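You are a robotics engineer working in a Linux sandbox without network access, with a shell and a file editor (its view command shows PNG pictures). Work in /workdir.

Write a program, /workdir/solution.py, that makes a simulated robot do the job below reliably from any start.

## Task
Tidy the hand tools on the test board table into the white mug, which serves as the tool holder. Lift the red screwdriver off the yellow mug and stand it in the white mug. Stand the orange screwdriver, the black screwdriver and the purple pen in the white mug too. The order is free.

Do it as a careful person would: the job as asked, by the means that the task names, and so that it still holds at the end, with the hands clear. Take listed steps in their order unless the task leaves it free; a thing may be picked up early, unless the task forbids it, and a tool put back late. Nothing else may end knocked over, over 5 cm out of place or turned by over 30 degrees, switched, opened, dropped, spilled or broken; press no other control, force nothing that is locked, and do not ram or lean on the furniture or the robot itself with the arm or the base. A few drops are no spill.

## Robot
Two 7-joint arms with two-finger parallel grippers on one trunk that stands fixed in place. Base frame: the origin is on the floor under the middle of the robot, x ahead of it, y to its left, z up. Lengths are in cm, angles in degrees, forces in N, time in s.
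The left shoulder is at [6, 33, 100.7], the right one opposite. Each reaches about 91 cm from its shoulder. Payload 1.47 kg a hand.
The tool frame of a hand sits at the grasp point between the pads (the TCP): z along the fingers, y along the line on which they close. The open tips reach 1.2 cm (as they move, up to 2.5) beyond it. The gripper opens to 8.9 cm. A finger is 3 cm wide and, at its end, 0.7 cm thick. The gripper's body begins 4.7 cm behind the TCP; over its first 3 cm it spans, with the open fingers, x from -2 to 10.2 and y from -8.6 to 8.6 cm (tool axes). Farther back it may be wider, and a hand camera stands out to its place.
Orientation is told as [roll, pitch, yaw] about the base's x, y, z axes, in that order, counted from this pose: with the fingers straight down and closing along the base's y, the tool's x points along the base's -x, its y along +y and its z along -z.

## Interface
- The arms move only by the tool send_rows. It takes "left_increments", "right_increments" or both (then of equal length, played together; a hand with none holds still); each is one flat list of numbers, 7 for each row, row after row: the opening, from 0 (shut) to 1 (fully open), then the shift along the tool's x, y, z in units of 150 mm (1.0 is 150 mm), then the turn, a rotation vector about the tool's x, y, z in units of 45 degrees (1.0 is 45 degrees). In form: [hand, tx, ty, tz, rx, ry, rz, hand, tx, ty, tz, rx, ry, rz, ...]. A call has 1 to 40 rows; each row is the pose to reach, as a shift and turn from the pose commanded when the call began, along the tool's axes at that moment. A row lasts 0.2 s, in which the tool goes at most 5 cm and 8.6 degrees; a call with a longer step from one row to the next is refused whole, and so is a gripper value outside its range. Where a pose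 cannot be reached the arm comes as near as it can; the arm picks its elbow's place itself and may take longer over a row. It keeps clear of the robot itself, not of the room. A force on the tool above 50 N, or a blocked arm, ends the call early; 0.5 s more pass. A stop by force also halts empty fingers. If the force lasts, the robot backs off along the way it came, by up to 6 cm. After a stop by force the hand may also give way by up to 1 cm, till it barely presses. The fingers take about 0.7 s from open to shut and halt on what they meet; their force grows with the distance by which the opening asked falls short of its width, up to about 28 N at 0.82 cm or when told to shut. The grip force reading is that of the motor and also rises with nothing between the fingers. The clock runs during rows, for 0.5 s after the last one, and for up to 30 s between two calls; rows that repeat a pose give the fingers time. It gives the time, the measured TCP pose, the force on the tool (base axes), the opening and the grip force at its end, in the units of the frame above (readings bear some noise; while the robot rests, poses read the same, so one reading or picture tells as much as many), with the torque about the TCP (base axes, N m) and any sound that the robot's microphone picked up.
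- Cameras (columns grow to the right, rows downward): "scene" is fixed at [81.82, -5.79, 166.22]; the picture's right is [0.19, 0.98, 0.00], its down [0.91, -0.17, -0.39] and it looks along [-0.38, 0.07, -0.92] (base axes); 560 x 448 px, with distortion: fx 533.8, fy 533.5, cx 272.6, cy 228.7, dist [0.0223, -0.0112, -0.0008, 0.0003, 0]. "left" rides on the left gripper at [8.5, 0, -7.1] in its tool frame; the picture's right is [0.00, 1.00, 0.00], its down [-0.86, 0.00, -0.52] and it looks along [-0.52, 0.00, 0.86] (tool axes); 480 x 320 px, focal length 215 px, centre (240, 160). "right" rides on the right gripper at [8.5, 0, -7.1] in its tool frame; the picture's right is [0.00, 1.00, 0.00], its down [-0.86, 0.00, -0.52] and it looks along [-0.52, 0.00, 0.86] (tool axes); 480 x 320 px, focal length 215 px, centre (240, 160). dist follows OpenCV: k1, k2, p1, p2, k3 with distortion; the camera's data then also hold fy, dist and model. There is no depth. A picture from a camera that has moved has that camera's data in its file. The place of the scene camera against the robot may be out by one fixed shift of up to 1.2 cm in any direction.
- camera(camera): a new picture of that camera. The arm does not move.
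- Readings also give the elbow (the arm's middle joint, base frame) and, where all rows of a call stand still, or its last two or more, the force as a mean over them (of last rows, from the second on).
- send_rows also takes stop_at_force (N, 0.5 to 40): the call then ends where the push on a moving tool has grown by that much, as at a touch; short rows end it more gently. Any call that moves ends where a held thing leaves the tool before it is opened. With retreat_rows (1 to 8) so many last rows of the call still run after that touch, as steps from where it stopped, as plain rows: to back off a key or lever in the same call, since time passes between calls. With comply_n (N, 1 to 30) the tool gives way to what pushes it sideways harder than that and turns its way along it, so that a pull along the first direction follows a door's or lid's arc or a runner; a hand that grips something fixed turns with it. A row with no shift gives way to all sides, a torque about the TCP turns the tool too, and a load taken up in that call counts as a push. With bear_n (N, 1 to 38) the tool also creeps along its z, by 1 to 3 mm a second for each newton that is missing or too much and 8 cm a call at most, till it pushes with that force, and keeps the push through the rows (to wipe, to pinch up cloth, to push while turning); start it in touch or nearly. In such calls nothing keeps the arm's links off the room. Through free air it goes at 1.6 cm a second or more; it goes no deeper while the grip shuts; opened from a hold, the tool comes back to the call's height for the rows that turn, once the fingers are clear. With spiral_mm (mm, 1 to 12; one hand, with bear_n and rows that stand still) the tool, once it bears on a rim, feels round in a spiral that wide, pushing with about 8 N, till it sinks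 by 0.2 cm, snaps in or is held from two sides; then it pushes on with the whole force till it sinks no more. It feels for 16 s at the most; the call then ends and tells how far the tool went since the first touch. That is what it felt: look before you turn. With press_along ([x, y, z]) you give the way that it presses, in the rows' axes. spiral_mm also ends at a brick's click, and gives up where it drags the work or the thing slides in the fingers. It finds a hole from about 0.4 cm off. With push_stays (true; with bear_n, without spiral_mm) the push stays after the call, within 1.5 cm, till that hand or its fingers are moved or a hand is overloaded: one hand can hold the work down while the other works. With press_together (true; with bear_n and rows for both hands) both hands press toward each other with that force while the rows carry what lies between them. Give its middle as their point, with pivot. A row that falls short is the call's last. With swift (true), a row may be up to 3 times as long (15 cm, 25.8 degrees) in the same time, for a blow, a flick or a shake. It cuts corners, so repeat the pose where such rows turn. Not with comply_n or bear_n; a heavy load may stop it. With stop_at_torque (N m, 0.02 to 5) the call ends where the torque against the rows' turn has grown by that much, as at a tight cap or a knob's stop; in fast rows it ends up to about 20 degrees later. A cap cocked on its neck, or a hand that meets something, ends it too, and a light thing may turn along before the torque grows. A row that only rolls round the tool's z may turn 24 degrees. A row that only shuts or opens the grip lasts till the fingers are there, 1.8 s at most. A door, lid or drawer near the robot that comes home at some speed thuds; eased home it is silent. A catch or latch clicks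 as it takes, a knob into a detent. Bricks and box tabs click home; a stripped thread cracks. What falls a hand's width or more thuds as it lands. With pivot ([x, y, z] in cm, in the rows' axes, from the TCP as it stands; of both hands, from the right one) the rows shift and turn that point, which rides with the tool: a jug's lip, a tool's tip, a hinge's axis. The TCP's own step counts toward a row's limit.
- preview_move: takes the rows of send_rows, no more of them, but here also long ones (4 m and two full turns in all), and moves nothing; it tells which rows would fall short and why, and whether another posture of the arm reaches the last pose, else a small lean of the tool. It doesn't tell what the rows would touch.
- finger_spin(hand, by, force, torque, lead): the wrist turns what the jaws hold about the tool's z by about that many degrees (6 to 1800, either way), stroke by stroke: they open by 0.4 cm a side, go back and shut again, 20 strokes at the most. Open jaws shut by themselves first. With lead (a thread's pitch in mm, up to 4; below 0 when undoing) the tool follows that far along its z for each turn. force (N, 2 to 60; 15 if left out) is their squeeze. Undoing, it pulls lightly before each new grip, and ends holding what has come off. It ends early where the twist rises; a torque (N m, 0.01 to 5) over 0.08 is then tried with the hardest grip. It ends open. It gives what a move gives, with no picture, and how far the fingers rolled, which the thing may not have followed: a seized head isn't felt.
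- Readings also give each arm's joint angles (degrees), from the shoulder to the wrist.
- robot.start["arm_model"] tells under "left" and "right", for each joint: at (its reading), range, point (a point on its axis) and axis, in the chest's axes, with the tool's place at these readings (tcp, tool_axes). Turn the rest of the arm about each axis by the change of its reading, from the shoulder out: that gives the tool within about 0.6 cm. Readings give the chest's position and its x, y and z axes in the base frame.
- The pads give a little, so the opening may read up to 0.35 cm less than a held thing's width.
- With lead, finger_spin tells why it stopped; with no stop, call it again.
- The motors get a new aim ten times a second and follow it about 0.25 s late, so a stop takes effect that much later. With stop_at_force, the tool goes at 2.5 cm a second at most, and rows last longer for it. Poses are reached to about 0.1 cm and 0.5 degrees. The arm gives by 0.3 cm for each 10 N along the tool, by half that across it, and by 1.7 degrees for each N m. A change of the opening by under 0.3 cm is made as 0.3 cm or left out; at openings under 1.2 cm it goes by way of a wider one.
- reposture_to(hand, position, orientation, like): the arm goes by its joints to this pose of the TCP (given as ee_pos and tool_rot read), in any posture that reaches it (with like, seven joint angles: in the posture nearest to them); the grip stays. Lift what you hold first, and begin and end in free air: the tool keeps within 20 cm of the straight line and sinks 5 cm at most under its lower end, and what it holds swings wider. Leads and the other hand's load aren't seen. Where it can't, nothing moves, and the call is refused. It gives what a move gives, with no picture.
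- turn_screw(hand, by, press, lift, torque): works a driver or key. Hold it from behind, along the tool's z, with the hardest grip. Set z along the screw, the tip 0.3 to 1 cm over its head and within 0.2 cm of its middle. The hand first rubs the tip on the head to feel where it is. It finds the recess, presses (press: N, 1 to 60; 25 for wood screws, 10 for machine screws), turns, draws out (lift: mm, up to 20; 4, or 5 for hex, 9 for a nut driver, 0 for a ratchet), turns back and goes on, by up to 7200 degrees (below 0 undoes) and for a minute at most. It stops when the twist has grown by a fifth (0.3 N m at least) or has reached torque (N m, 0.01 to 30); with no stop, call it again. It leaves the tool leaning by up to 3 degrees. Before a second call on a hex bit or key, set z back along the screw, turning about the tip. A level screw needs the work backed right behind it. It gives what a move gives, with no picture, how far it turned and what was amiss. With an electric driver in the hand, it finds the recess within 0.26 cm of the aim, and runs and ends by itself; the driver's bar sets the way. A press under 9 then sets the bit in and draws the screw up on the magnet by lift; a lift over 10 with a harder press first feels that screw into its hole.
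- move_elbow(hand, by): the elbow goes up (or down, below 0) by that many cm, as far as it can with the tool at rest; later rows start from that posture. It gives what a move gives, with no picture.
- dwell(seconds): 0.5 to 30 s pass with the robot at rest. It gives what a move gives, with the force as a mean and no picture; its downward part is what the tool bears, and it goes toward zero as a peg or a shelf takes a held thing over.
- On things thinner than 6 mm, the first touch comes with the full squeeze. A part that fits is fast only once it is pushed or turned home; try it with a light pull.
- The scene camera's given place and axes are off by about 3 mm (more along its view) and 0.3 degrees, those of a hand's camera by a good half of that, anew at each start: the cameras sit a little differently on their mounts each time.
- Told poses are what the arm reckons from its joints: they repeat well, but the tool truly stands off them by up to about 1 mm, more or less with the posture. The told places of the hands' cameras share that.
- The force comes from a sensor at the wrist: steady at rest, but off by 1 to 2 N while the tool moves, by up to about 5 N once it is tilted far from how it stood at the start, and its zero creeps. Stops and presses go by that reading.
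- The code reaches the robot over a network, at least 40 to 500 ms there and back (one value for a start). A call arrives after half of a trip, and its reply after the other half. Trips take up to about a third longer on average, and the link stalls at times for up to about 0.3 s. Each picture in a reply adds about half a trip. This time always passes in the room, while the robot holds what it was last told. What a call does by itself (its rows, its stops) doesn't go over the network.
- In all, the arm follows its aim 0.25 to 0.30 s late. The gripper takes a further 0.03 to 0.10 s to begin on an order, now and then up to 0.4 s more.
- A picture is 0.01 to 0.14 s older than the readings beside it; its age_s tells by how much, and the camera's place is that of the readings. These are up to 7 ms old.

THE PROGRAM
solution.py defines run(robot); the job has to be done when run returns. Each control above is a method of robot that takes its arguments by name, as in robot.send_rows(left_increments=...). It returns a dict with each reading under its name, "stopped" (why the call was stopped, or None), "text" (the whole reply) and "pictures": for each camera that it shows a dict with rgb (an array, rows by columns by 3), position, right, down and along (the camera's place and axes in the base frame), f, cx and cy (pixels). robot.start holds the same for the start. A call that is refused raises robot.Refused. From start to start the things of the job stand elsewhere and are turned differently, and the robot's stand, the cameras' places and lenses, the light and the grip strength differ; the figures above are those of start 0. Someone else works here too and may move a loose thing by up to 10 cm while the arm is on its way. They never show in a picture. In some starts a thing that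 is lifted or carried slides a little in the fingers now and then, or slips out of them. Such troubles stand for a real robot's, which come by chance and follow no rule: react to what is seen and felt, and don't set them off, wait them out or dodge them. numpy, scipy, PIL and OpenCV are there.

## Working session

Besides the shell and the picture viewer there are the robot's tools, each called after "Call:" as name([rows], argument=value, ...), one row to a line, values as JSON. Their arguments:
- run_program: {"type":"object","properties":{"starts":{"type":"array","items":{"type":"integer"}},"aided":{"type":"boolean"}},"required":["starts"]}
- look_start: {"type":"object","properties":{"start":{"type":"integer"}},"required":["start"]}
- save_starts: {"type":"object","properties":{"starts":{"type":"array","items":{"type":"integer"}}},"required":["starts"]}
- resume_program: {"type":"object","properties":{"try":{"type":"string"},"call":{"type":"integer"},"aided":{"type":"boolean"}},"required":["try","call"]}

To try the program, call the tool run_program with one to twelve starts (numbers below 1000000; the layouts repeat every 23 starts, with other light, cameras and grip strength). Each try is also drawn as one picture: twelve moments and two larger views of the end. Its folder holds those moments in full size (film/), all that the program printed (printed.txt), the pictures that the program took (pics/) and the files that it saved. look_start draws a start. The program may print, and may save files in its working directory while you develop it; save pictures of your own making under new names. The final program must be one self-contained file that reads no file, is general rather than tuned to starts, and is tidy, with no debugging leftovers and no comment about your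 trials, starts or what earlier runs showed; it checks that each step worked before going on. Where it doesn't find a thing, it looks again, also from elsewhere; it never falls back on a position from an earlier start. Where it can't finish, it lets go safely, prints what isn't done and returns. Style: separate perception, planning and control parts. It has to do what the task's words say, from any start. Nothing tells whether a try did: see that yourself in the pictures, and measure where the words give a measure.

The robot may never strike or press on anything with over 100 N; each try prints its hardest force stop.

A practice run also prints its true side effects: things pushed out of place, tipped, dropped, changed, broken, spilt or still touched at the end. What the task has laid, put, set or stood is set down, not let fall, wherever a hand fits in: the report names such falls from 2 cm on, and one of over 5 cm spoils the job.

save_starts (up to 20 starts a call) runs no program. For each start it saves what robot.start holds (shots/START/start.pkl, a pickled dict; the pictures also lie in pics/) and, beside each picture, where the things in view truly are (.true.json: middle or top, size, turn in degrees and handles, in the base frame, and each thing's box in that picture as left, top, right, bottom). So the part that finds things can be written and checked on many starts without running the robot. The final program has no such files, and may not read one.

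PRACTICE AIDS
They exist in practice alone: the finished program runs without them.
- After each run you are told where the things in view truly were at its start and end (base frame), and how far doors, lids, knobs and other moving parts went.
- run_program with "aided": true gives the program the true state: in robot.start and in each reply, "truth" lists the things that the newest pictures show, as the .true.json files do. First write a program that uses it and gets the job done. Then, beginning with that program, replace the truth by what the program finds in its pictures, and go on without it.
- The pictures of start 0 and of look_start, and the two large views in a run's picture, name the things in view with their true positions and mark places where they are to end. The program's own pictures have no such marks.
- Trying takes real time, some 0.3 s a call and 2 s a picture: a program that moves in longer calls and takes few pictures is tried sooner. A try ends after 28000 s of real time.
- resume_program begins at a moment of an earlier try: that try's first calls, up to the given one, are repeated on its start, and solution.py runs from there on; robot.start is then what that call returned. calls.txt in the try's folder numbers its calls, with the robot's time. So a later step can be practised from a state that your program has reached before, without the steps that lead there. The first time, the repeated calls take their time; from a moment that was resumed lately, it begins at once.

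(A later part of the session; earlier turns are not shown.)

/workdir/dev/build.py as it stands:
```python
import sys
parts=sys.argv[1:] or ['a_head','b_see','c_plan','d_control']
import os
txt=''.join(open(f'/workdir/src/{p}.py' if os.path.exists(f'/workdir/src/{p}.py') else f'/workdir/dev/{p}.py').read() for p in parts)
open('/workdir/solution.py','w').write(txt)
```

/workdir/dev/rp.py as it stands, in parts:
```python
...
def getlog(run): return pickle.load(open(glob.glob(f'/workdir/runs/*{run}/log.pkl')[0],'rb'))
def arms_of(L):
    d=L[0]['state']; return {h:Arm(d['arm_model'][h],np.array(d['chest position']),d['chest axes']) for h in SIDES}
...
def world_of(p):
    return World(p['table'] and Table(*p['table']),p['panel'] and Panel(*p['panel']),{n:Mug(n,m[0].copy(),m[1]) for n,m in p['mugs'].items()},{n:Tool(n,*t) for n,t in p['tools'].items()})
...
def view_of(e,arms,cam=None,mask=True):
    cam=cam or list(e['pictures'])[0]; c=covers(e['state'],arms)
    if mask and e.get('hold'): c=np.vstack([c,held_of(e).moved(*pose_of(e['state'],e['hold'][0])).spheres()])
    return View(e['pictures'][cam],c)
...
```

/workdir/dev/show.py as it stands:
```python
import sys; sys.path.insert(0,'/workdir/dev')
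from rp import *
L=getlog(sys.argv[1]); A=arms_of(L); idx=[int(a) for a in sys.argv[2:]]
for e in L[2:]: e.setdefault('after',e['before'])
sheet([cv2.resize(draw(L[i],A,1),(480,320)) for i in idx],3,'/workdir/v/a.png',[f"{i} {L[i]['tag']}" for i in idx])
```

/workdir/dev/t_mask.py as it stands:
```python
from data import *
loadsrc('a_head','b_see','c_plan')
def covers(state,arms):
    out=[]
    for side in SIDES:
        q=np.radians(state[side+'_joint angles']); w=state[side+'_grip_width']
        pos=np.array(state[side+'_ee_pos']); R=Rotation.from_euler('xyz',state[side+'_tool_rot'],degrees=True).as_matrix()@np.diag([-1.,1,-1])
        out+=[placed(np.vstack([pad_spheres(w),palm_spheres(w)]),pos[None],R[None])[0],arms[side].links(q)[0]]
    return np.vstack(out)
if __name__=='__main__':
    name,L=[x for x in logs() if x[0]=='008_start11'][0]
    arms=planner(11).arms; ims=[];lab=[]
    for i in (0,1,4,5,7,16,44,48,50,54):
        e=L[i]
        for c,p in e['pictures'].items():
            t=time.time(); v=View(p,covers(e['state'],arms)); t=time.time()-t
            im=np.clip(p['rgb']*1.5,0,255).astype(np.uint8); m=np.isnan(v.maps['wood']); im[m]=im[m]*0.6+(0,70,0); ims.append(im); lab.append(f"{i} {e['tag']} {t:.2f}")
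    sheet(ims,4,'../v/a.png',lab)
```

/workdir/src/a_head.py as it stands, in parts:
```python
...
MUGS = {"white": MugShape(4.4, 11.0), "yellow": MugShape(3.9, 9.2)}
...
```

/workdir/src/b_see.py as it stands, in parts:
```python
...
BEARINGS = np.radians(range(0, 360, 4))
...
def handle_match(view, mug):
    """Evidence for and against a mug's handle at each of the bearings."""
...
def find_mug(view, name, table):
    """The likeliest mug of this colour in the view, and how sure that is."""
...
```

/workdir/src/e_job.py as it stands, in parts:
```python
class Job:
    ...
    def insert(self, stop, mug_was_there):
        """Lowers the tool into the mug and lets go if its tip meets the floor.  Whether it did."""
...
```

Call:
run_program(starts=[200,201,202,203,205,206,207,209,210,211,213,215])

```text
start 200: the program ran to its end; ended at 449 s after 187 calls; force stops 0; side effects: none; picture: runs/014_start200/film.png
truly, at the start (base frame, cm): terminal screwdriver middle [34.1, -25.5, 82.7], turned 0.0 degrees; mug middle [50.8, -30.9, 78.5], turned 24.0 degrees; terminal screwdriver middle [32.9, -50.8, 73.9], turned -2.0 degrees; terminal screwdriver middle [31.5, -34.7, 73.9], turned 4.0 degrees; pen middle [37.3, -44.1, 73.4], turned -20.0 degrees; door entry panel middle [43.5, -10.6, 86.6], turned -88.0 degrees; circuit board middle [48.2, -54.2, 73.6], turned 82.0 degrees; relay middle [61.2, -44.3, 74.7], turned 10.0 degrees; mug middle [34.0, -23.6, 77.6], turned 90.0 degrees; system test board three key middle [75.8, -33.4, 92.2], slid to -0.0 (shut 0.0, open 0.2); system test board six key middle [75.3, -33.4, 88.8], slid to -0.0 (shut 0.0, open 0.2); system test board two key middle [75.8, -29.2, 92.2], slid to -0.0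 (shut 0.0, open 0.2); system test board nine key middle [74.8, -33.4, 85.5], slid to -0.0 (shut 0.0, open 0.2)
truly, at the end (base frame, cm): terminal screwdriver middle [48.3, -31.4, 80.0], turned -85.0 degrees; mug middle [50.8, -31.0, 78.5], turned 24.0 degrees; terminal screwdriver middle [49.2, -33.1, 80.1], turned 23.0 degrees; terminal screwdriver middle [50.7, -31.3, 80.2], turned 120.0 degrees; pen middle [49.3, -28.8, 80.5], turned -104.0 degrees; mug middle [34.0, -23.6, 77.6], turned 90.0 degrees; door entry panel middle [43.5, -10.6, 86.6], turned -88.0 degrees; circuit board middle [48.2, -54.2, 73.6], turned 82.0 degrees
truly, parts that move: system test board three key slides from 0 (shut) to 2 (open) mm: -0 at the start, -0 to -0 on the way, -0 at the end; system test board six key slides from 0 (shut) to 2 (open) mm: -0 at the start, -0 to -0 on the way, -0 at the end; system test board two key slides from 0 (shut) to 2 (open) mm: -0 at the start, -0 to -0 on the way, -0 at the end; system test board nine key slides from 0 (shut) to 2 (open) mm: -0 at the start, -0 to -0 on the way, -0 at the end; system test board five key slides from 0 (shut) to 2 (open) mm: -0 at the start, -0 to -0 on the way, -0 at the end; system test board one key slides from 0 (shut) to 2 (open) mm: -0 at the start, -0 to -0 on the way, -0 at the end; system test board eight key slides from 0 (shut) to 2 (open) mm: -0 at the start, -0 to -0 on the way, -0 at the end; system test board four key slides from 0 (shut) to 2 (open) mm: -0 at the start, -0 to -0 on the way, -0 at the end
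left over [] calls 187 real 1637 flags 0

start 201: the program ran to its end; ended at 302 s after 143 calls; force stops 0; side effects: none; picture: runs/014_start201/film.png
truly, at the start (base frame, cm): terminal screwdriver middle [49.1, 7.5, 82.7], turned 0.0 degrees; mug middle [70.2, 4.3, 78.5], turned 53.0 degrees; terminal screwdriver middle [53.4, -3.2, 73.9], turned 17.0 degrees; terminal screwdriver middle [48.0, -9.1, 73.9], turned 0.0 degrees; pen middle [46.0, -13.0, 73.4], turned -1.0 degrees; door entry panel middle [58.5, 22.6, 86.6], turned -88.0 degrees; mug middle [49.0, 9.4, 77.6], turned 90.0 degrees
truly, at the end (base frame, cm): terminal screwdriver middle [68.5, 3.5, 80.0], turned -111.0 degrees; mug middle [70.2, 4.3, 78.5], turned 54.0 degrees; terminal screwdriver middle [70.0, 2.5, 80.2], turned -159.0 degrees; terminal screwdriver middle [69.5, 0.3, 81.0], turned 105.0 degrees; pen middle [67.8, 5.0, 80.3], turned -106.0 degrees; door entry panel middle [58.5, 22.6, 86.6], turned -88.0 degrees; antistatic bag middle [46.6, -54.9, 73.6]
truly, parts that move: system test board three key slides from 0 (shut) to 2 (open) mm: -0 at the start, -0 to -0 on the way, -0 at the end; system test board six key slides from 0 (shut) to 2 (open) mm: -0 at the start, -0 to -0 on the way, -0 at the end; system test board nine key slides from 0 (shut) to 2 (open) mm: -0 at the start, -0 to -0 on the way, -0 at the end; system test board two key slides from 0 (shut) to 2 (open) mm: -0 at the start, -0 to -0 on the way, -0 at the end; system test board five key slides from 0 (shut) to 2 (open) mm: -0 at the start, -0 to -0 on the way, -0 at the end; system test board hash key slides from 0 (shut) to 2 (open) mm: -0 at the start, -0 to -0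 on the way, -0 at the end; system test board eight key slides from 0 (shut) to 2 (open) mm: -0 at the start, -0 to -0 on the way, -0 at the end; system test board one key slides from 0 (shut) to 2 (open) mm: -0 at the start, -0 to -0 on the way, -0 at the end
left over [] calls 143 real 494 flags 0

start 202: the program ran to its end; ended at 274 s after 140 calls; force stops 0; side effects: none; picture: runs/014_start202/film.png
truly, at the start (base frame, cm): terminal screwdriver middle [51.7, 10.8, 82.7], turned 45.0 degrees; mug middle [73.0, 10.3, 78.5], turned -165.0 degrees; terminal screwdriver middle [59.0, 3.2, 73.9], turned 45.0 degrees; terminal screwdriver middle [62.6, -1.8, 73.9], turned 45.0 degrees; pen middle [67.2, -4.9, 73.4], turned 45.0 degrees; door entry panel middle [47.6, 28.0, 86.6], turned -43.0 degrees; mug middle [50.2, 12.0, 77.6], turned 135.0 degrees
truly, at the end (base frame, cm): terminal screwdriver middle [74.7, 10.3, 80.0], turned 70.0 degrees; mug middle [73.0, 10.3, 78.5], turned -165.0 degrees; terminal screwdriver middle [76.4, 10.7, 80.2], turned -108.0 degrees; terminal screwdriver middle [74.0, 13.2, 81.0], turned -67.0 degrees; pen middle [74.3, 11.5, 79.5], turned -124.0 degrees; door entry panel middle [47.6, 28.0, 86.6], turned -43.0 degrees; antistatic bag middle [57.9, 46.0, 73.8]
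truly, parts that move: system test board six key slides from 0 (shut) to 2 (open) mm: -0 at the start, -0 to -0 on the way, -0 at the end; system test board three key slides from 0 (shut) to 2 (open) mm: -0 at the start, -0 to -0 on the way, -0 at the end; system test board nine key slides from 0 (shut) to 2 (open) mm: -0 at the start, -0 to -0 on the way, -0 at the end; system test board hash key slides from 0 (shut) to 2 (open) mm: -0 at the start, -0 to -0 on the way, -0 at the end; system test board five key slides from 0 (shut) to 2 (open) mm: -0 at the start, -0 to -0 on the way, -0 at the end; system test board eight key slides from 0 (shut) to 2 (open) mm: -0 at the start, -0 to -0 on the way, -0 at the end; system test board zero key slides from 0 (shut) to 2 (open) mm: -0 at the start, -0 to -0 on the way, -0 at the end; system test board seven key slides from 0 (shut) to 2 (open) mm: -0 at the start, -0 to -0 on the way, -0 at the end
left over [] calls 140 real 457 flags 0

start 203: the program ran to its end; ended at 292 s after 150 calls; force stops 0; side effects: none; picture: runs/014_start203/film.png
truly, at the start (base frame, cm): terminal screwdriver middle [44.3, -23.9, 82.7], turned 0.0 degrees; mug middle [61.3, -35.8, 78.5], turned -109.0 degrees; terminal screwdriver middle [45.8, -35.5, 73.9], turned -8.0 degrees; terminal screwdriver middle [34.3, -25.9, 73.9], turned 89.0 degrees; pen middle [44.3, -46.0, 73.4], turned 0.0 degrees; door entry panel middle [53.7, -8.8, 86.6], turned -88.0 degrees; mug middle [44.2, -22.0, 77.6], turned 90.0 degrees; circuit board middle [58.4, -52.6, 73.6], turned 81.0 degrees
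truly, at the end (base frame, cm): terminal screwdriver middle [62.5, -34.1, 80.0], turned -136.0 degrees; mug middle [61.3, -35.8, 78.5], turned -109.0 degrees; terminal screwdriver middle [61.1, -33.1, 80.2], turned -103.0 degrees; terminal screwdriver middle [61.0, -35.6, 80.2], turned -15.0 degrees; pen middle [63.6, -36.1, 80.5], turned 137.0 degrees; mug middle [44.2, -22.0, 77.6], turned 90.0 degrees; door entry panel middle [53.7, -8.8, 86.6], turned -88.0 degrees
truly, parts that move: system test board three key slides from 0 (shut) to 2 (open) mm: -0 at the start, -0 to -0 on the way, -0 at the end; system test board six key slides from 0 (shut) to 2 (open) mm: -0 at the start, -0 to -0 on the way, -0 at the end; system test board nine key slides from 0 (shut) to 2 (open) mm: -0 at the start, -0 to -0 on the way, -0 at the end; system test board two key slides from 0 (shut) to 2 (open) mm: -0 at the start, -0 to -0 on the way, -0 at the end; system test board five key slides from 0 (shut) to 2 (open) mm: -0 at the start, -0 to -0 on the way, -0 at the end; system test board hash key slides from 0 (shut) to 2 (open) mm: -0 at the start, -0 to -0 on the way, -0 at the end; system test board eight key slides from 0 (shut) to 2 (open) mm: -0 at the start, -0 to -0 on the way, -0 at the end; system test board zero key slides from 0 (shut) to 2 (open) mm: -0 at the start, -0 to -0 on the way, -0 at the end
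left over [] calls 150 real 507 flags 0

start 205: the program ran to its end; ended at 392 s after 197 calls; force stops 0; side effects: none; picture: runs/014_start205/film.png
truly, at the start (base frame, cm): terminal screwdriver middle [34.1, -23.9, 82.7], turned 0.0 degrees; mug middle [48.9, -39.3, 78.5], turned 150.0 degrees; terminal screwdriver middle [34.0, -34.5, 73.9], turned 0.0 degrees; terminal screwdriver middle [33.0, -40.5, 73.9], turned 0.0 degrees; pen middle [34.1, -46.0, 73.4], turned 0.0 degrees; door entry panel middle [43.4, -8.8, 86.6], turned -88.0 degrees; mug middle [34.0, -22.0, 77.6], turned 90.0 degrees; circuit board middle [48.2, -52.6, 73.6], turned 82.0 degrees; relay middle [61.2, -42.7, 74.7], turned 10.0 degrees
truly, at the end (base frame, cm): terminal screwdriver middle [50.5, -38.0, 80.9], turned -103.0 degrees; mug middle [48.9, -39.3, 78.5], turned 150.0 degrees; terminal screwdriver middle [48.9, -42.4, 81.0], turned 57.0 degrees; terminal screwdriver middle [51.7, -42.1, 80.8], turned 136.0 degrees; pen middle [50.3, -41.3, 80.5], turned 52.0 degrees; mug middle [34.0, -22.0, 77.6], turned 90.0 degrees; door entry panel middle [43.4, -8.8, 86.6], turned -88.0 degrees; circuit board middle [48.2, -52.6, 73.6], turned 82.0 degrees
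truly, parts that move: system test board three key slides from 0 (shut) to 2 (open) mm: -0 at the start, -0 to -0 on the way, -0 at the end; system test board six key slides from 0 (shut) to 2 (open) mm: -0 at the start, -0 to -0 on the way, -0 at the end; system test board two key slides from 0 (shut) to 2 (open) mm: -0 at the start, -0 to -0 on the way, -0 at the end; system test board nine key slides from 0 (shut) to 2 (open) mm: -0 at the start, -0 to -0 on the way, -0 at the end; system test board five key slides from 0 (shut) to 2 (open) mm: -0 at the start, -0 to -0 on the way, -0 at the end; system test board one key slides from 0 (shut) to 2 (open) mm: -0 at the start, -0 to -0 on the way, -0 at the end; system test board eight key slides from 0 (shut) to 2 (open) mm: -0 at the start, -0 to -0 on the way, -0 at the end; system test board hash key slides from 0 (shut) to 2 (open) mm: -0 at the start, -0 to -0 on the way, -0 at the end
left over [] calls 197 real 692 flags 0

start 206: the program ran to its end; ended at 326 s after 138 calls; force stops 0; side effects: none; picture: runs/014_start206/film.png
truly, at the start (base frame, cm): terminal screwdriver middle [41.9, -28.9, 82.7], turned 0.0 degrees; mug middle [64.8, -21.0, 78.5], turned -7.0 degrees; terminal screwdriver middle [63.2, -42.4, 73.9], turned 98.0 degrees; terminal screwdriver middle [38.5, -50.9, 73.9], turned 52.0 degrees; pen middle [53.5, -37.3, 73.4], turned 94.0 degrees; door entry panel middle [51.3, -13.8, 86.6], turned -88.0 degrees; mug middle [41.8, -27.0, 77.6], turned 90.0 degrees; circuit board middle [56.0, -57.6, 73.6], turned 82.0 degrees; antistatic bag middle [68.5, -8.4, 73.8]
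truly, at the end (base frame, cm): terminal screwdriver middle [63.8, -20.2, 80.0], turned -74.0 degrees; mug middle [64.8, -21.0, 78.5], turned -7.0 degrees; terminal screwdriver middle [62.2, -20.7, 80.1], turned -41.0 degrees; terminal screwdriver middle [61.6, -22.1, 80.4], turned -31.0 degrees; pen middle [64.6, -19.1, 80.2], turned -90.0 degrees; mug middle [41.8, -27.0, 77.6], turned 90.0 degrees; door entry panel middle [51.3, -13.8, 86.6], turned -88.0 degrees
truly, parts that move: system test board three key slides from 0 (shut) to 2 (open) mm: -0 at the start, -0 to -0 on the way, -0 at the end; system test board six key slides from 0 (shut) to 2 (open) mm: -0 at the start, -0 to -0 on the way, -0 at the end; system test board nine key slides from 0 (shut) to 2 (open) mm: -0 at the start, -0 to -0 on the way, -0 at the end; system test board two key slides from 0 (shut) to 2 (open) mm: -0 at the start, -0 to -0 on the way, -0 at the end; system test board five key slides from 0 (shut) to 2 (open) mm: -0 at the start, -0 to -0 on the way, -0 at the end; system test board hash key slides from 0 (shut) to 2 (open) mm: -0 at the start, -0 to -0 on the way, -0 at the end; system test board eight key slides from 0 (shut) to 2 (open) mm: -0 at the start, -0 to -0 on the way, -0 at the end; system test board four key slides from 0 (shut) to 2 (open) mm: -0 at the start, -0 to -0 on the way, -0 at the end
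left over [] calls 138 real 554 flags 0

start 207: the program ran to its end; ended at 279 s after 141 calls; force stops 0; side effects: none; picture: runs/014_start207/film.png
truly, at the start (base frame, cm): terminal screwdriver middle [55.2, 7.2, 82.7], turned 45.0 degrees; mug middle [76.5, 6.7, 78.5], turned -165.0 degrees; terminal screwdriver middle [62.6, -0.4, 73.9], turned 45.0 degrees; terminal screwdriver middle [66.1, -5.3, 73.9], turned 45.0 degrees; pen middle [70.8, -8.4, 73.4], turned 45.0 degrees; door entry panel middle [51.1, 24.5, 86.6], turned -43.0 degrees; mug middle [53.8, 8.4, 77.6], turned 135.0 degrees
truly, at the end (base frame, cm): terminal screwdriver middle [78.4, 7.7, 80.0], turned -139.0 degrees; mug middle [76.5, 6.7, 78.5], turned -165.0 degrees; terminal screwdriver middle [79.2, 6.3, 80.2], turned -175.0 degrees; terminal screwdriver middle [76.8, 8.4, 80.6], turned -87.0 degrees; pen middle [79.8, 5.2, 80.3], turned 169.0 degrees; door entry panel middle [51.1, 24.5, 86.6], turned -43.0 degrees
truly, parts that move: system test board six key slides from 0 (shut) to 2 (open) mm: -0 at the start, -0 to -0 on the way, -0 at the end; system test board three key slides from 0 (shut) to 2 (open) mm: -0 at the start, -0 to -0 on the way, -0 at the end; system test board nine key slides from 0 (shut) to 2 (open) mm: -0 at the start, -0 to -0 on the way, -0 at the end; system test board hash key slides from 0 (shut) to 2 (open) mm: -0 at the start, -0 to -0 on the way, -0 at the end; system test board five key slides from 0 (shut) to 2 (open) mm: -0 at the start, -0 to -0 on the way, -0 at the end; system test board two key slides from 0 (shut) to 2 (open) mm: -0 at the start, -0 to -0 on the way, -0 at the end; system test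 board eight key slides from 0 (shut) to 2 (open) mm: -0 at the start, -0 to -0 on the way, -0 at the end; system test board one key slides from 0 (shut) to 2 (open) mm: -0 at the start, -0 to -0 on the way, -0 at the end
left over [] calls 141 real 482 flags 0

start 209: the program ran to its end; ended at 320 s after 155 calls; force stops 0; side effects: none; picture: runs/014_start209/film.png
truly, at the start (base frame, cm): terminal screwdriver middle [39.1, -25.1, 82.7], turned 0.0 degrees; mug middle [55.3, -28.7, 78.5], turned 97.0 degrees; terminal screwdriver middle [39.0, -35.7, 73.9], turned 0.0 degrees; terminal screwdriver middle [41.1, -41.3, 73.9], turned -164.0 degrees; pen middle [42.0, -52.1, 73.4], turned -52.0 degrees; door entry panel middle [48.5, -10.0, 86.6], turned -88.0 degrees; circuit board middle [53.2, -53.8, 73.6], turned 82.0 degrees; mug middle [39.0, -23.2, 77.6], turned 90.0 degrees; relay middle [66.2, -43.9, 74.7], turned 10.0 degrees; antistatic bag middle [68.5, -8.4, 73.8]
truly, at the end (base frame, cm): terminal screwdriver middle [55.3, -30.1, 80.0], turned -104.0 degrees; mug middle [55.3, -28.7, 78.5], turned 97.0 degrees; terminal screwdriver middle [54.4, -32.7, 80.9], turned 88.0 degrees; terminal screwdriver middle [56.8, -30.6, 80.1], turned -114.0 degrees; pen middle [53.3, -32.2, 80.5], turned 70.0 degrees; mug middle [39.0, -23.2, 77.6], turned 90.0 degrees; door entry panel middle [48.5, -10.0, 86.6], turned -88.0 degrees; circuit board middle [53.2, -53.8, 73.6], turned 82.0 degrees
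truly, parts that move: system test board three key slides from 0 (shut) to 2 (open) mm: -0 at the start, -0 to -0 on the way, -0 at the end; system test board six key slides from 0 (shut) to 2 (open) mm: -0 at the start, -0 to -0 on the way, -0 at the end; system test board two key slides from 0 (shut) to 2 (open) mm: -0 at the start, -0 to -0 on the way, -0 at the end; system test board nine key slides from 0 (shut) to 2 (open) mm: -0 at the start, -0 to -0 on the way, -0 at the end; system test board five key slides from 0 (shut) to 2 (open) mm: -0 at the start, -0 to -0 on the way, -0 at the end; system test board one key slides from 0 (shut) to 2 (open) mm: -0 at the start, -0 to -0 on the way, -0 at the end; system test board four key slides from 0 (shut) to 2 (open) mm: -0 at the start, -0 to -0 on the way, -0 at the end; system test board seven key slides from 0 (shut) to 2 (open) mm: -0 at the start, -0 to -0 on the way, -0 at the end
left over [] calls 155 real 550 flags 0

start 210: the program ran to its end; ended at 276 s after 132 calls; force stops 0; side effects: none; picture: runs/014_start210/film.png
truly, at the start (base frame, cm): terminal screwdriver middle [53.0, 9.4, 82.7], turned 45.0 degrees; mug middle [70.3, 15.2, 78.5], turned -19.0 degrees; terminal screwdriver middle [60.4, 1.8, 73.9], turned 45.0 degrees; terminal screwdriver middle [63.9, -3.1, 73.9], turned 45.0 degrees; pen middle [70.1, -10.7, 73.4], turned 22.0 degrees; door entry panel middle [48.9, 26.7, 86.6], turned -43.0 degrees; mug middle [51.6, 10.6, 77.6], turned 135.0 degrees
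truly, at the end (base frame, cm): terminal screwdriver middle [68.7, 18.0, 80.9], turned -103.0 degrees; mug middle [70.3, 15.1, 78.5], turned -19.0 degrees; terminal screwdriver middle [68.9, 13.4, 80.9], turned 102.0 degrees; terminal screwdriver middle [68.3, 14.9, 80.0], turned 16.0 degrees; pen middle [69.7, 15.7, 79.5], turned 103.0 degrees; door entry panel middle [48.9, 26.7, 86.6], turned -43.0 degrees
truly, parts that move: system test board one key slides from 0 (shut) to 2 (open) mm: -0 at the start, -0 to -0 on the way, -0 at the end; system test board two key slides from 0 (shut) to 2 (open) mm: -0 at the start, -0 to -0 on the way, -0 at the end; system test board four key slides from 0 (shut) to 2 (open) mm: -0 at the start, -0 to -0 on the way, -0 at the end; system test board five key slides from 0 (shut) to 2 (open) mm: -0 at the start, -0 to -0 on the way, -0 at the end; system test board seven key slides from 0 (shut) to 2 (open) mm: -0 at the start, -0 to -0 on the way, -0 at the end; system test board three key slides from 0 (shut) to 2 (open) mm: -0 at the start, -0 to -0 on the way, -0 at the end; system test board eight key slides from 0 (shut) to 2 (open) mm: -0 at the start, -0 to -0 on the way, -0 at the end; system test board six key slides from 0 (shut) to 2 (open) mm: -0 at the start, -0 to -0 on the way, -0 at the end
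left over [] calls 132 real 476 flags 0

start 211: the program ran to its end; ended at 282 s after 140 calls; force stops 0; side effects: none; picture: runs/014_start211/film.png
truly, at the start (base frame, cm): terminal screwdriver middle [59.2, 3.2, 82.7], turned 45.0 degrees; mug middle [73.1, 15.3, 78.5], turned 9.0 degrees; terminal screwdriver middle [63.8, -4.7, 73.9], turned 36.0 degrees; terminal screwdriver middle [70.1, -9.3, 73.9], turned 45.0 degrees; pen middle [77.2, -18.9, 73.4], turned -17.0 degrees; door entry panel middle [55.1, 20.5, 86.6], turned -43.0 degrees; mug middle [57.8, 4.4, 77.6], turned 135.0 degrees
truly, at the end (base frame, cm): terminal screwdriver middle [70.9, 13.5, 80.4], turned 115.0 degrees; mug middle [73.1, 15.3, 78.5], turned 9.0 degrees; terminal screwdriver middle [70.9, 15.8, 80.0], turned -133.0 degrees; terminal screwdriver middle [72.3, 14.6, 80.1], turned -134.0 degrees; pen middle [69.9, 16.5, 80.0], turned -103.0 degrees; door entry panel middle [55.1, 20.5, 86.6], turned -43.0 degrees
truly, parts that move: system test board five key slides from 0 (shut) to 2 (open) mm: -0 at the start, -0 to -0 on the way, -0 at the end; system test board nine key slides from 0 (shut) to 2 (open) mm: -0 at the start, -0 to -0 on the way, -0 at the end; system test board eight key slides from 0 (shut) to 2 (open) mm: -0 at the start, -0 to -0 on the way, -0 at the end; system test board one key slides from 0 (shut) to 2 (open) mm: -0 at the start, -0 to -0 on the way, -0 at the end; system test board four key slides from 0 (shut) to 2 (open) mm: -0 at the start, -0 to -0 on the way, -0 at the end; system test board seven key slides from 0 (shut) to 2 (open) mm: -0 at the start, -0 to -0 on the way, -0 at the end; system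 test board hash key slides from 0 (shut) to 2 (open) mm: -0 at the start, -0 to -0 on the way, -0 at the end; system test board zero key slides from 0 (shut) to 2 (open) mm: -0 at the start, -0 to -0 on the way, -0 at the end
left over [] calls 140 real 481 flags 0

start 213: the program ran to its end; ended at 281 s after 135 calls; force stops 0; side effects: none; picture: runs/014_start213/film.png
truly, at the start (base frame, cm): terminal screwdriver middle [51.7, 10.8, 82.7], turned 45.0 degrees; mug middle [73.0, 10.3, 78.5], turned -165.0 degrees; terminal screwdriver middle [59.0, 3.2, 73.9], turned 45.0 degrees; terminal screwdriver middle [62.6, -1.8, 73.9], turned 45.0 degrees; pen middle [67.2, -4.9, 73.4], turned 45.0 degrees; door entry panel middle [47.6, 28.0, 86.6], turned -43.0 degrees; mug middle [50.2, 12.0, 77.6], turned 135.0 degrees
truly, at the end (base frame, cm): terminal screwdriver middle [74.6, 10.3, 80.0], turned 97.0 degrees; mug middle [73.0, 10.3, 78.5], turned -165.0 degrees; terminal screwdriver middle [75.2, 12.1, 80.1], turned -34.0 degrees; terminal screwdriver middle [72.8, 9.0, 81.0], turned 67.0 degrees; pen middle [77.2, 10.0, 80.4], turned 149.0 degrees; door entry panel middle [47.6, 28.0, 86.6], turned -43.0 degrees; antistatic bag middle [57.9, 46.0, 73.8]
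truly, parts that move: system test board three key slides from 0 (shut) to 2 (open) mm: -0 at the start, -0 to -0 on the way, -0 at the end; system test board six key slides from 0 (shut) to 2 (open) mm: -0 at the start, -0 to -0 on the way, -0 at the end; system test board nine key slides from 0 (shut) to 2 (open) mm: -0 at the start, -0 to -0 on the way, -0 at the end; system test board two key slides from 0 (shut) to 2 (open) mm: -0 at the start, -0 to -0 on the way, -0 at the end; system test board five key slides from 0 (shut) to 2 (open) mm: -0 at the start, -0 to -0 on the way, -0 at the end; system test board hash key slides from 0 (shut) to 2 (open) mm: -0 at the start, -0 to -0 on the way, -0 at the end; system test board eight key slides from 0 (shut) to 2 (open) mm: -0 at the start, -0 to -0 on the way, -0 at the end; system test board zero key slides from 0 (shut) to 2 (open) mm: -0 at the start, -0 to -0 on the way, -0 at the end
left over [] calls 135 real 498 flags 0

start 215: the program ran to its end; ended at 275 s after 136 calls; force stops 0; side effects: none; picture: runs/014_start215/film.png
truly, at the start (base frame, cm): terminal screwdriver middle [59.8, -4.4, 82.7], turned 45.0 degrees; mug middle [74.7, 8.1, 78.5], turned -170.0 degrees; terminal screwdriver middle [63.4, -12.6, 73.9], turned 46.0 degrees; terminal screwdriver middle [70.7, -17.0, 73.9], turned 45.0 degrees; pen middle [75.4, -20.1, 73.4], turned 45.0 degrees; door entry panel middle [55.7, 12.8, 86.6], turned -43.0 degrees; mug middle [58.4, -3.2, 77.6], turned 135.0 degrees
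truly, at the end (base frame, cm): terminal screwdriver middle [78.0, 7.8, 80.1], turned 87.0 degrees; mug middle [75.5, 7.7, 78.5], turned -160.0 degrees; terminal screwdriver middle [77.5, 9.6, 80.1], turned -32.0 degrees; terminal screwdriver middle [78.9, 10.0, 80.9], turned -103.0 degrees; pen middle [76.7, 8.3, 79.9], turned -151.0 degrees; door entry panel middle [55.7, 12.8, 86.6], turned -43.0 degrees
truly, parts that move: system test board six key slides from 0 (shut) to 2 (open) mm: -0 at the start, -0 to -0 on the way, -0 at the end; system test board nine key slides from 0 (shut) to 2 (open) mm: -0 at the start, -0 to -0 on the way, -0 at the end; system test board three key slides from 0 (shut) to 2 (open) mm: -0 at the start, -0 to -0 on the way, -0 at the end; system test board hash key slides from 0 (shut) to 2 (open) mm: -0 at the start, -0 to -0 on the way, -0 at the end; system test board seven key slides from 0 (shut) to 2 (open) mm: -0 at the start, -0 to -0 on the way, -0 at the end; system test board star key slides from 0 (shut) to 2 (open) mm: -0 at the start, -0 to -0 on the way, -0 at the end; system test board eight key slides from 0 (shut) to 2 (open) mm: -0 at the start, -0 to -0 on the way, -0 at the end; system test board zero key slides from 0 (shut) to 2 (open) mm: -0 at the start, -0 to -0 on the way, -0 at the end
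left over [] calls 136 real 480 flags 0
```

```bash
cd /workdir/dev; ./tr.sh 014_start200 014_start205 014_start215; for d in ../runs/014*; do echo $d $(grep -c . $d/trace.txt) $(./tr.sh $(basename $d) | grep -oE 'FAIL|NOPLAN|RELAY|SEEK|FOLLOW|AIM|[A-Z]+>[0-9.]+' | tr '\n' ' '); done
```

```text
== 014_start200
feS{boprwy}#1 
[4] red r b0 c5.6+1.9 ap{bopry}#2 ap{bpry}#3 Tfree-0. w1.81 st{bopw}#4 inS{y}#5 T0.72 insert se{boprwy}#7 feS{}#8 
[37] orange r b35 c5.8+2.7 ap{bopy}#9 ap{bop}#10 T-0.11 w1.81 st{rwy}#11 inS{}#12 T0.25 insert se{boprwy}#14 feS{bpy}#15 
[71] black r b-160 c5.1+6.7 RELAY ap{by}#16 ap{b}#17 T-0.09 w1.81 T0.27 lay_down se{bp}#18 feS{oprwy}#19 
[99] black r b45 c1.0+2.1 ap{bp}#20 ap{b}#21 T-0.05 w1.68 st{oprwy}#22 inS{}#23 T0.51 insert se{boprwy}#25 feS{py}#26 
[130] purple r b-14 c3.3+7.2 RELAY ap{py}#27 ap{p}#28 T-0.07 w0.84 T0.04 lay_down se{py}#29 feS{boprwy}#30 
[153] purple r b55 c2.6+3.6 ap{boprwy}#31 ap{p}#32 T-0.05 w0.84 st{borwy}#33 inS{y}#34 T0.24 insert se{boprwy}#36 S{borwy}#37
== 014_start205
feS{boprwy}#1 
[3] red r b0 c5.2+1.9 ap{bopry}#2 ap{bopry}#3 Tfree0.02 w1.79 st{bpw}#4 inS{y}#5 T0.75 insert se{boprw}#7 feS{bopy}#8 
[36] orange r b-14 c4.5+4.3 RELAY ap{bopy}#9 ap{bop}#10 T-0.11 w1.73 T0.13 lay_down se{oprw}#11 feS{boprwy}#12 
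[60] orange r b35 c0.9+1.0 ap{boprw}#13 ap{o}#14 T-0.12 w1.66 st{prwy}#15 inS{y}#16 T0.4 insert se{oprwy}#18 feS{boprwy}#19 
[89] black r b-14 c4.4+5.4 RELAY ap{bp}#20 ap{bp}#21 T-0.1 w1.79 T0.12 lay_down se{bp}#22 feS{boprwy}#23 
[113] black r b45 c0.9+1.5 ap{bp}#24 ap{b}#25 T-0.1 w1.66 st{orwy}#26 inS{y}#27 T0.16 insert se{boprwy}#29 feS{boprwy}#30 
[142] purple r b-14 c3.7+6.6 RELAY ap{p}#31 ap{p}#32 T-0.08 w0.83 T0.23 lay_down se{py}#33 feS{boprwy}#34 
[166] purple r b45 c0.9+3.2 ap{p}#35 ap{p}#36 T-0.11 w0.7 st{borwy}#37 inS{y}#38 T0.18 insert se{boprwy}#40 S{y}#41
== 014_start215
feS{boprwy}#1 
[4] red l b35 c1.1+1.5 ap{bopry}#2 ap{bopry}#3 Tfree-0.06 w1.79 st{w}#4 inS{y}#5 T0.07 insert se{boprwy}#7 feS{boprwy}#8 
[39] orange r b35 c1.4+2.6 ap{bopy}#9 ap{bopy}#10 T-0.19 w1.79 st{rwy}#11 inS{}#12 T0.2 insert se{boprwy}#14 feS{boprw}#15 
[72] black r b25 c1.1+2.8 ap{bpy}#16 ap{bp}#17 T-0.12 w1.79 st{orwy}#18 inS{}#19 T0.19 insert se{boprwy}#21 feS{boprw}#22 
[102] purple r b25 c1.1+7.1 ap{py}#23 ap{p}#24 T-0.67 w0.86 st{borwy}#25 inS{}#26 T0.22 insert se{boprwy}#28 S{boprwy}#29
../runs/014_start200 75 RELAY RELAY
../runs/014_start201 53
../runs/014_start202 53
../runs/014_start203 64 RELAY
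../runs/014_start205 86 RELAY RELAY RELAY
../runs/014_start206 53
../runs/014_start207 53
../runs/014_start209 65 RELAY
../runs/014_start210 53
../runs/014_start211 53
../runs/014_start213 53
../runs/014_start215 53
```

```bash
cd /workdir/dev; cat > /tmp/d.py <<'P'
import sys; sys.path.insert(0,'/workdir/dev')
from rp import *
L=getlog(sys.argv[1]); A=arms_of(L)
for i,e in enumerate(L[1:],1):
    if 'scene' in e['pictures']:
        v=view_of(e,A); m,s=find_mug(v,'white',world_of(e['before']).table)
        if s>.3: h=handle_match(v,m); print(i,e['n'],e['tag'],m.xy,round(s,2),np.degrees(BEARINGS[h.argmax()]).round())
P
python /tmp/d.py 014_start215; sed -n '/^10[2-9]/,$p' ../runs/014_start215/trace.txt | cut -c1-250; python show.py 014_start215 23 24 25 27 28 29
```

```text
1 4 fetch [74.85  7.84] 0.67 188.0
8 39 fetch [74.92  7.69] 0.39 136.0
15 72 fetch [75.    8.13] 0.44 176.0
22 102 fetch [74.95  7.88] 0.41 180.0
29 136  [75.57  7.75] 0.44 196.0
102 t202 fetch | look (scene) -> {boprw} #22
102 t202 fetch | errand () -> (<purple right b25 c1.1 tip[ 80.07 -15.33  73.37] ax[0.71 0.7  0.  ]> <purple right b25 c7.1 tip[76.18  7.55 73.6 ] ax[-0.25 -0.19 -0.95]>) 
106 t214 approach | look (right) -> {py} #23
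108 t221 approach | look (right) -> {p} #24
111 t228 pick | lower () -> False 
111 t228 pick | touch_down () -> (True [ 0.06 -0.01 -0.67]) 
114 t233 fetch | pick () -> True w0.86
117 t238 stand | look (right) -> {borwy} #25 white>0.6 [76.33  8.22] yellow>0.7 [59.34 -4.79]
122 t251 stand.insert | look (scene) -> {} #26
126 t258 stand.insert | lower () -> False 
126 t258 stand.insert | touch_down () -> (True [-0.02 -0.08  0.22]) 
129 t263 stand | insert (<purple right b25 c10.3 tip[75.57  7.94 73.6 ] ax[-0.28 -0.1  -0.95]> False) -> True 
132 t267 seek | look (right) -> {boprwy} #28 white>1.3 [77.55  8.63]
136 t274  | look (scene) -> {boprwy} #29
```

View /workdir/v/a.png

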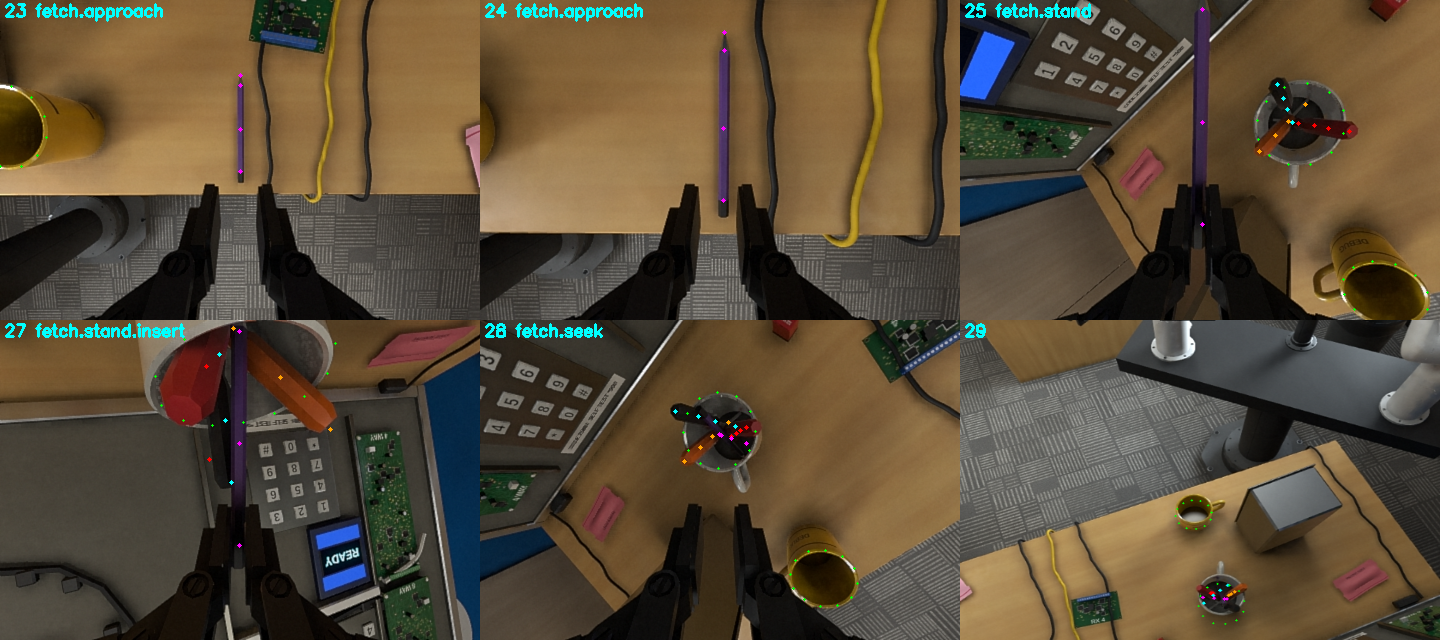

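```bash
cd /workdir/dev; cat > /tmp/d.py <<'P'
import sys; sys.path.insert(0,'/workdir/dev')
from rp import *
L=getlog('014_start215'); A=arms_of(L)
for i,e in enumerate(L[1:],1):
    c=list(e['pictures'])[0]; p=e['pictures'][c]
    if c!='scene' and 'seen' in e:
        print(i,e['tag'],c,{k:(np.round(v,2).tolist() if k!='model' else v) for k,v in p.items() if k in('position','along','age_s')},[(n,e['after']['mugs'][n][0]) for n in MUGS if n in e['seen']])
print({c:{k:v for k,v in p.items() if k!='rgb'} for c,p in L[0]['pictures'].items()})
P
python /tmp/d.py
```

```text
2 fetch.approach left {'position': [56.56, -6.28, 103.66], 'along': [-0.03, -0.03, -1.0], 'age_s': 0.11} [('yellow', array([59.68, -4.49]))]
3 fetch.approach left {'position': [58.3, -5.53, 100.45], 'along': [-0.02, -0.03, -1.0], 'age_s': 0.09} [('yellow', array([59.64, -4.42]))]
4 fetch.stand left {'position': [74.86, 7.85, 110.03], 'along': [-0.02, -0.42, -0.91], 'age_s': 0.08} [('white', array([76.43,  8.37]))]
7 fetch.seek left {'position': [76.45, 8.39, 110.02], 'along': [-0.18, 0.0, -0.98], 'age_s': 0.11} [('white', array([76.48,  8.3 ])), ('yellow', array([59.56, -4.44]))]
9 fetch.approach right {'position': [61.04, -14.75, 103.6], 'along': [0.04, 0.05, -1.0], 'age_s': 0.11} [('yellow', array([59.65, -4.12]))]
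10 fetch.approach right {'position': [60.93, -14.79, 91.68], 'along': [0.05, 0.04, -1.0], 'age_s': 0.08} [('yellow', array([59.58, -4.33]))]
11 fetch.stand right {'position': [76.44, 8.31, 109.89], 'along': [-0.23, 0.35, -0.91], 'age_s': 0.1} [('white', array([76.66,  8.57])), ('yellow', array([59.39, -4.8 ]))]
14 fetch.seek right {'position': [76.64, 2.3, 109.16], 'along': [-0.17, 0.24, -0.95], 'age_s': 0.11} [('white', array([76.41,  8.76])), ('yellow', array([59.36, -4.59]))]
16 fetch.approach right {'position': [69.48, -17.88, 102.99], 'along': [-0.08, -0.07, -0.99], 'age_s': 0.11} [('yellow', array([59.53, -4.06]))]
17 fetch.approach right {'position': [69.77, -17.78, 90.95], 'along': [-0.08, -0.07, -0.99], 'age_s': 0.1} []
18 fetch.stand right {'position': [76.38, 8.82, 109.94], 'along': [-0.23, 0.35, -0.91], 'age_s': 0.1} [('white', array([76.77,  8.2 ])), ('yellow', array([59.37, -4.71]))]
21 fetch.seek right {'position': [76.75, 1.84, 109.1], 'along': [-0.17, 0.24, -0.95], 'age_s': 0.1} [('white', array([76.59,  8.76])), ('yellow', array([59.37, -4.6 ]))]
23 fetch.approach right {'position': [74.44, -20.86, 102.97], 'along': [-0.08, -0.07, -0.99], 'age_s': 0.08} [('yellow', array([59.4 , -4.14]))]
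24 fetch.approach right {'position': [74.51, -20.5, 91.01], 'along': [-0.08, -0.07, -0.99], 'age_s': 0.11} []
25 fetch.stand right {'position': [76.6, 8.8, 110.02], 'along': [-0.23, 0.35, -0.91], 'age_s': 0.08} [('white', array([76.33,  8.22])), ('yellow', array([59.34, -4.79]))]
28 fetch.seek right {'position': [76.32, 1.86, 109.2], 'along': [-0.18, 0.24, -0.95], 'age_s': 0.1} [('white', array([77.55,  8.63])), ('yellow', array([59.38, -4.56]))]
{'scene': {'position': array([ 83.18,   5.29, 166.91]), 'right': array([-0.38,  0.92,  0.  ]), 'down': array([ 0.86,  0.35, -0.38]), 'along': array([-0.35, -0.14, -0.93]), 'f': 477.6, 'cx': 272.6, 'cy': 228.7, 'fy': 477.3, 'dist': array([ 0.02, -0.01, -0.  ,  0.  ,  0.  ]), 'model': 'radial', 'age_s': 0.087}, 'right': {'position': array([ 30.68, -24.55, 117.08]), 'right': array([0., 1., 0.]), 'down': array([ 0.86, -0.01,  0.52]), 'along': array([ 0.52,  0.  , -0.86]), 'f': 215.3, 'cx': 240.0, 'cy': 160.0, 'age_s': 0.085}, 'left': {'position': array([ 29.53,   9.18, 119.54]), 'right': array([0., 1., 0.]), 'down': array([ 0.86, -0.  ,  0.52]), 'along': array([ 0.52, -0.  , -0.86]), 'f': 215.3, 'cx': 240.0, 'cy': 160.0, 'age_s': 0.093}}
```

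```bash
cd /workdir/dev; cat > lint.py <<'P'
import ast,re,collections
src=open('/workdir/solution.py').read(); tree=ast.parse(src)
for i,l in enumerate(src.splitlines(),1):
    if len(l)>120: print('long',i,len(l))
    if l!=l.rstrip(): print('trail',i)
words=collections.Counter(re.findall(r'\w+',re.sub(r'""".*?"""|#[^\n]*','',src,flags=re.S)))
for n in ast.walk(tree):
    names=[]
    if isinstance(n,(ast.FunctionDef,ast.ClassDef)): names=[n.name]
    if isinstance(n,(ast.Import,ast.ImportFrom)): names=[a.name for a in n.names]
    if isinstance(n,ast.Name) and n.id.isupper(): names=[n.id]
    if isinstance(n,ast.Attribute): names=[n.attr] if isinstance(n.ctx,ast.Store) else []
    for x in names:
        if words[x]<2: print('unused',x)
    if isinstance(n,ast.FunctionDef):
        st={m.id for m in ast.walk(n) if isinstance(m,ast.Name) and isinstance(m.ctx,ast.Store)}|{a.arg for a in n.args.args}
        ld={m.id for m in ast.walk(n) if isinstance(m,ast.Name) and isinstance(m.ctx,ast.Load)}
        if st-ld-{'_','self','cls'}: print('unused local',n.name,st-ld-{'_','self','cls'})
print(len(src.splitlines()),'lines')
P
python build.py a_head b_see c_plan d_hands e_job; python lint.py; python build.py a_head b_see c_plan d_hands e_job spy; python -c "
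for s in (1004,1017,2044,3100,4567,7001,12345,20002,33333,54321,77777,99999,123456,250000): print(s,s%23,end='; ')"
```

```text
unused numpy
unused local arm_gap {'points'}
1682 lines
1004 15; 1017 5; 2044 20; 3100 18; 4567 13; 7001 9; 12345 17; 20002 15; 33333 6; 54321 18; 77777 14; 99999 18; 123456 15; 250000 13; 
```

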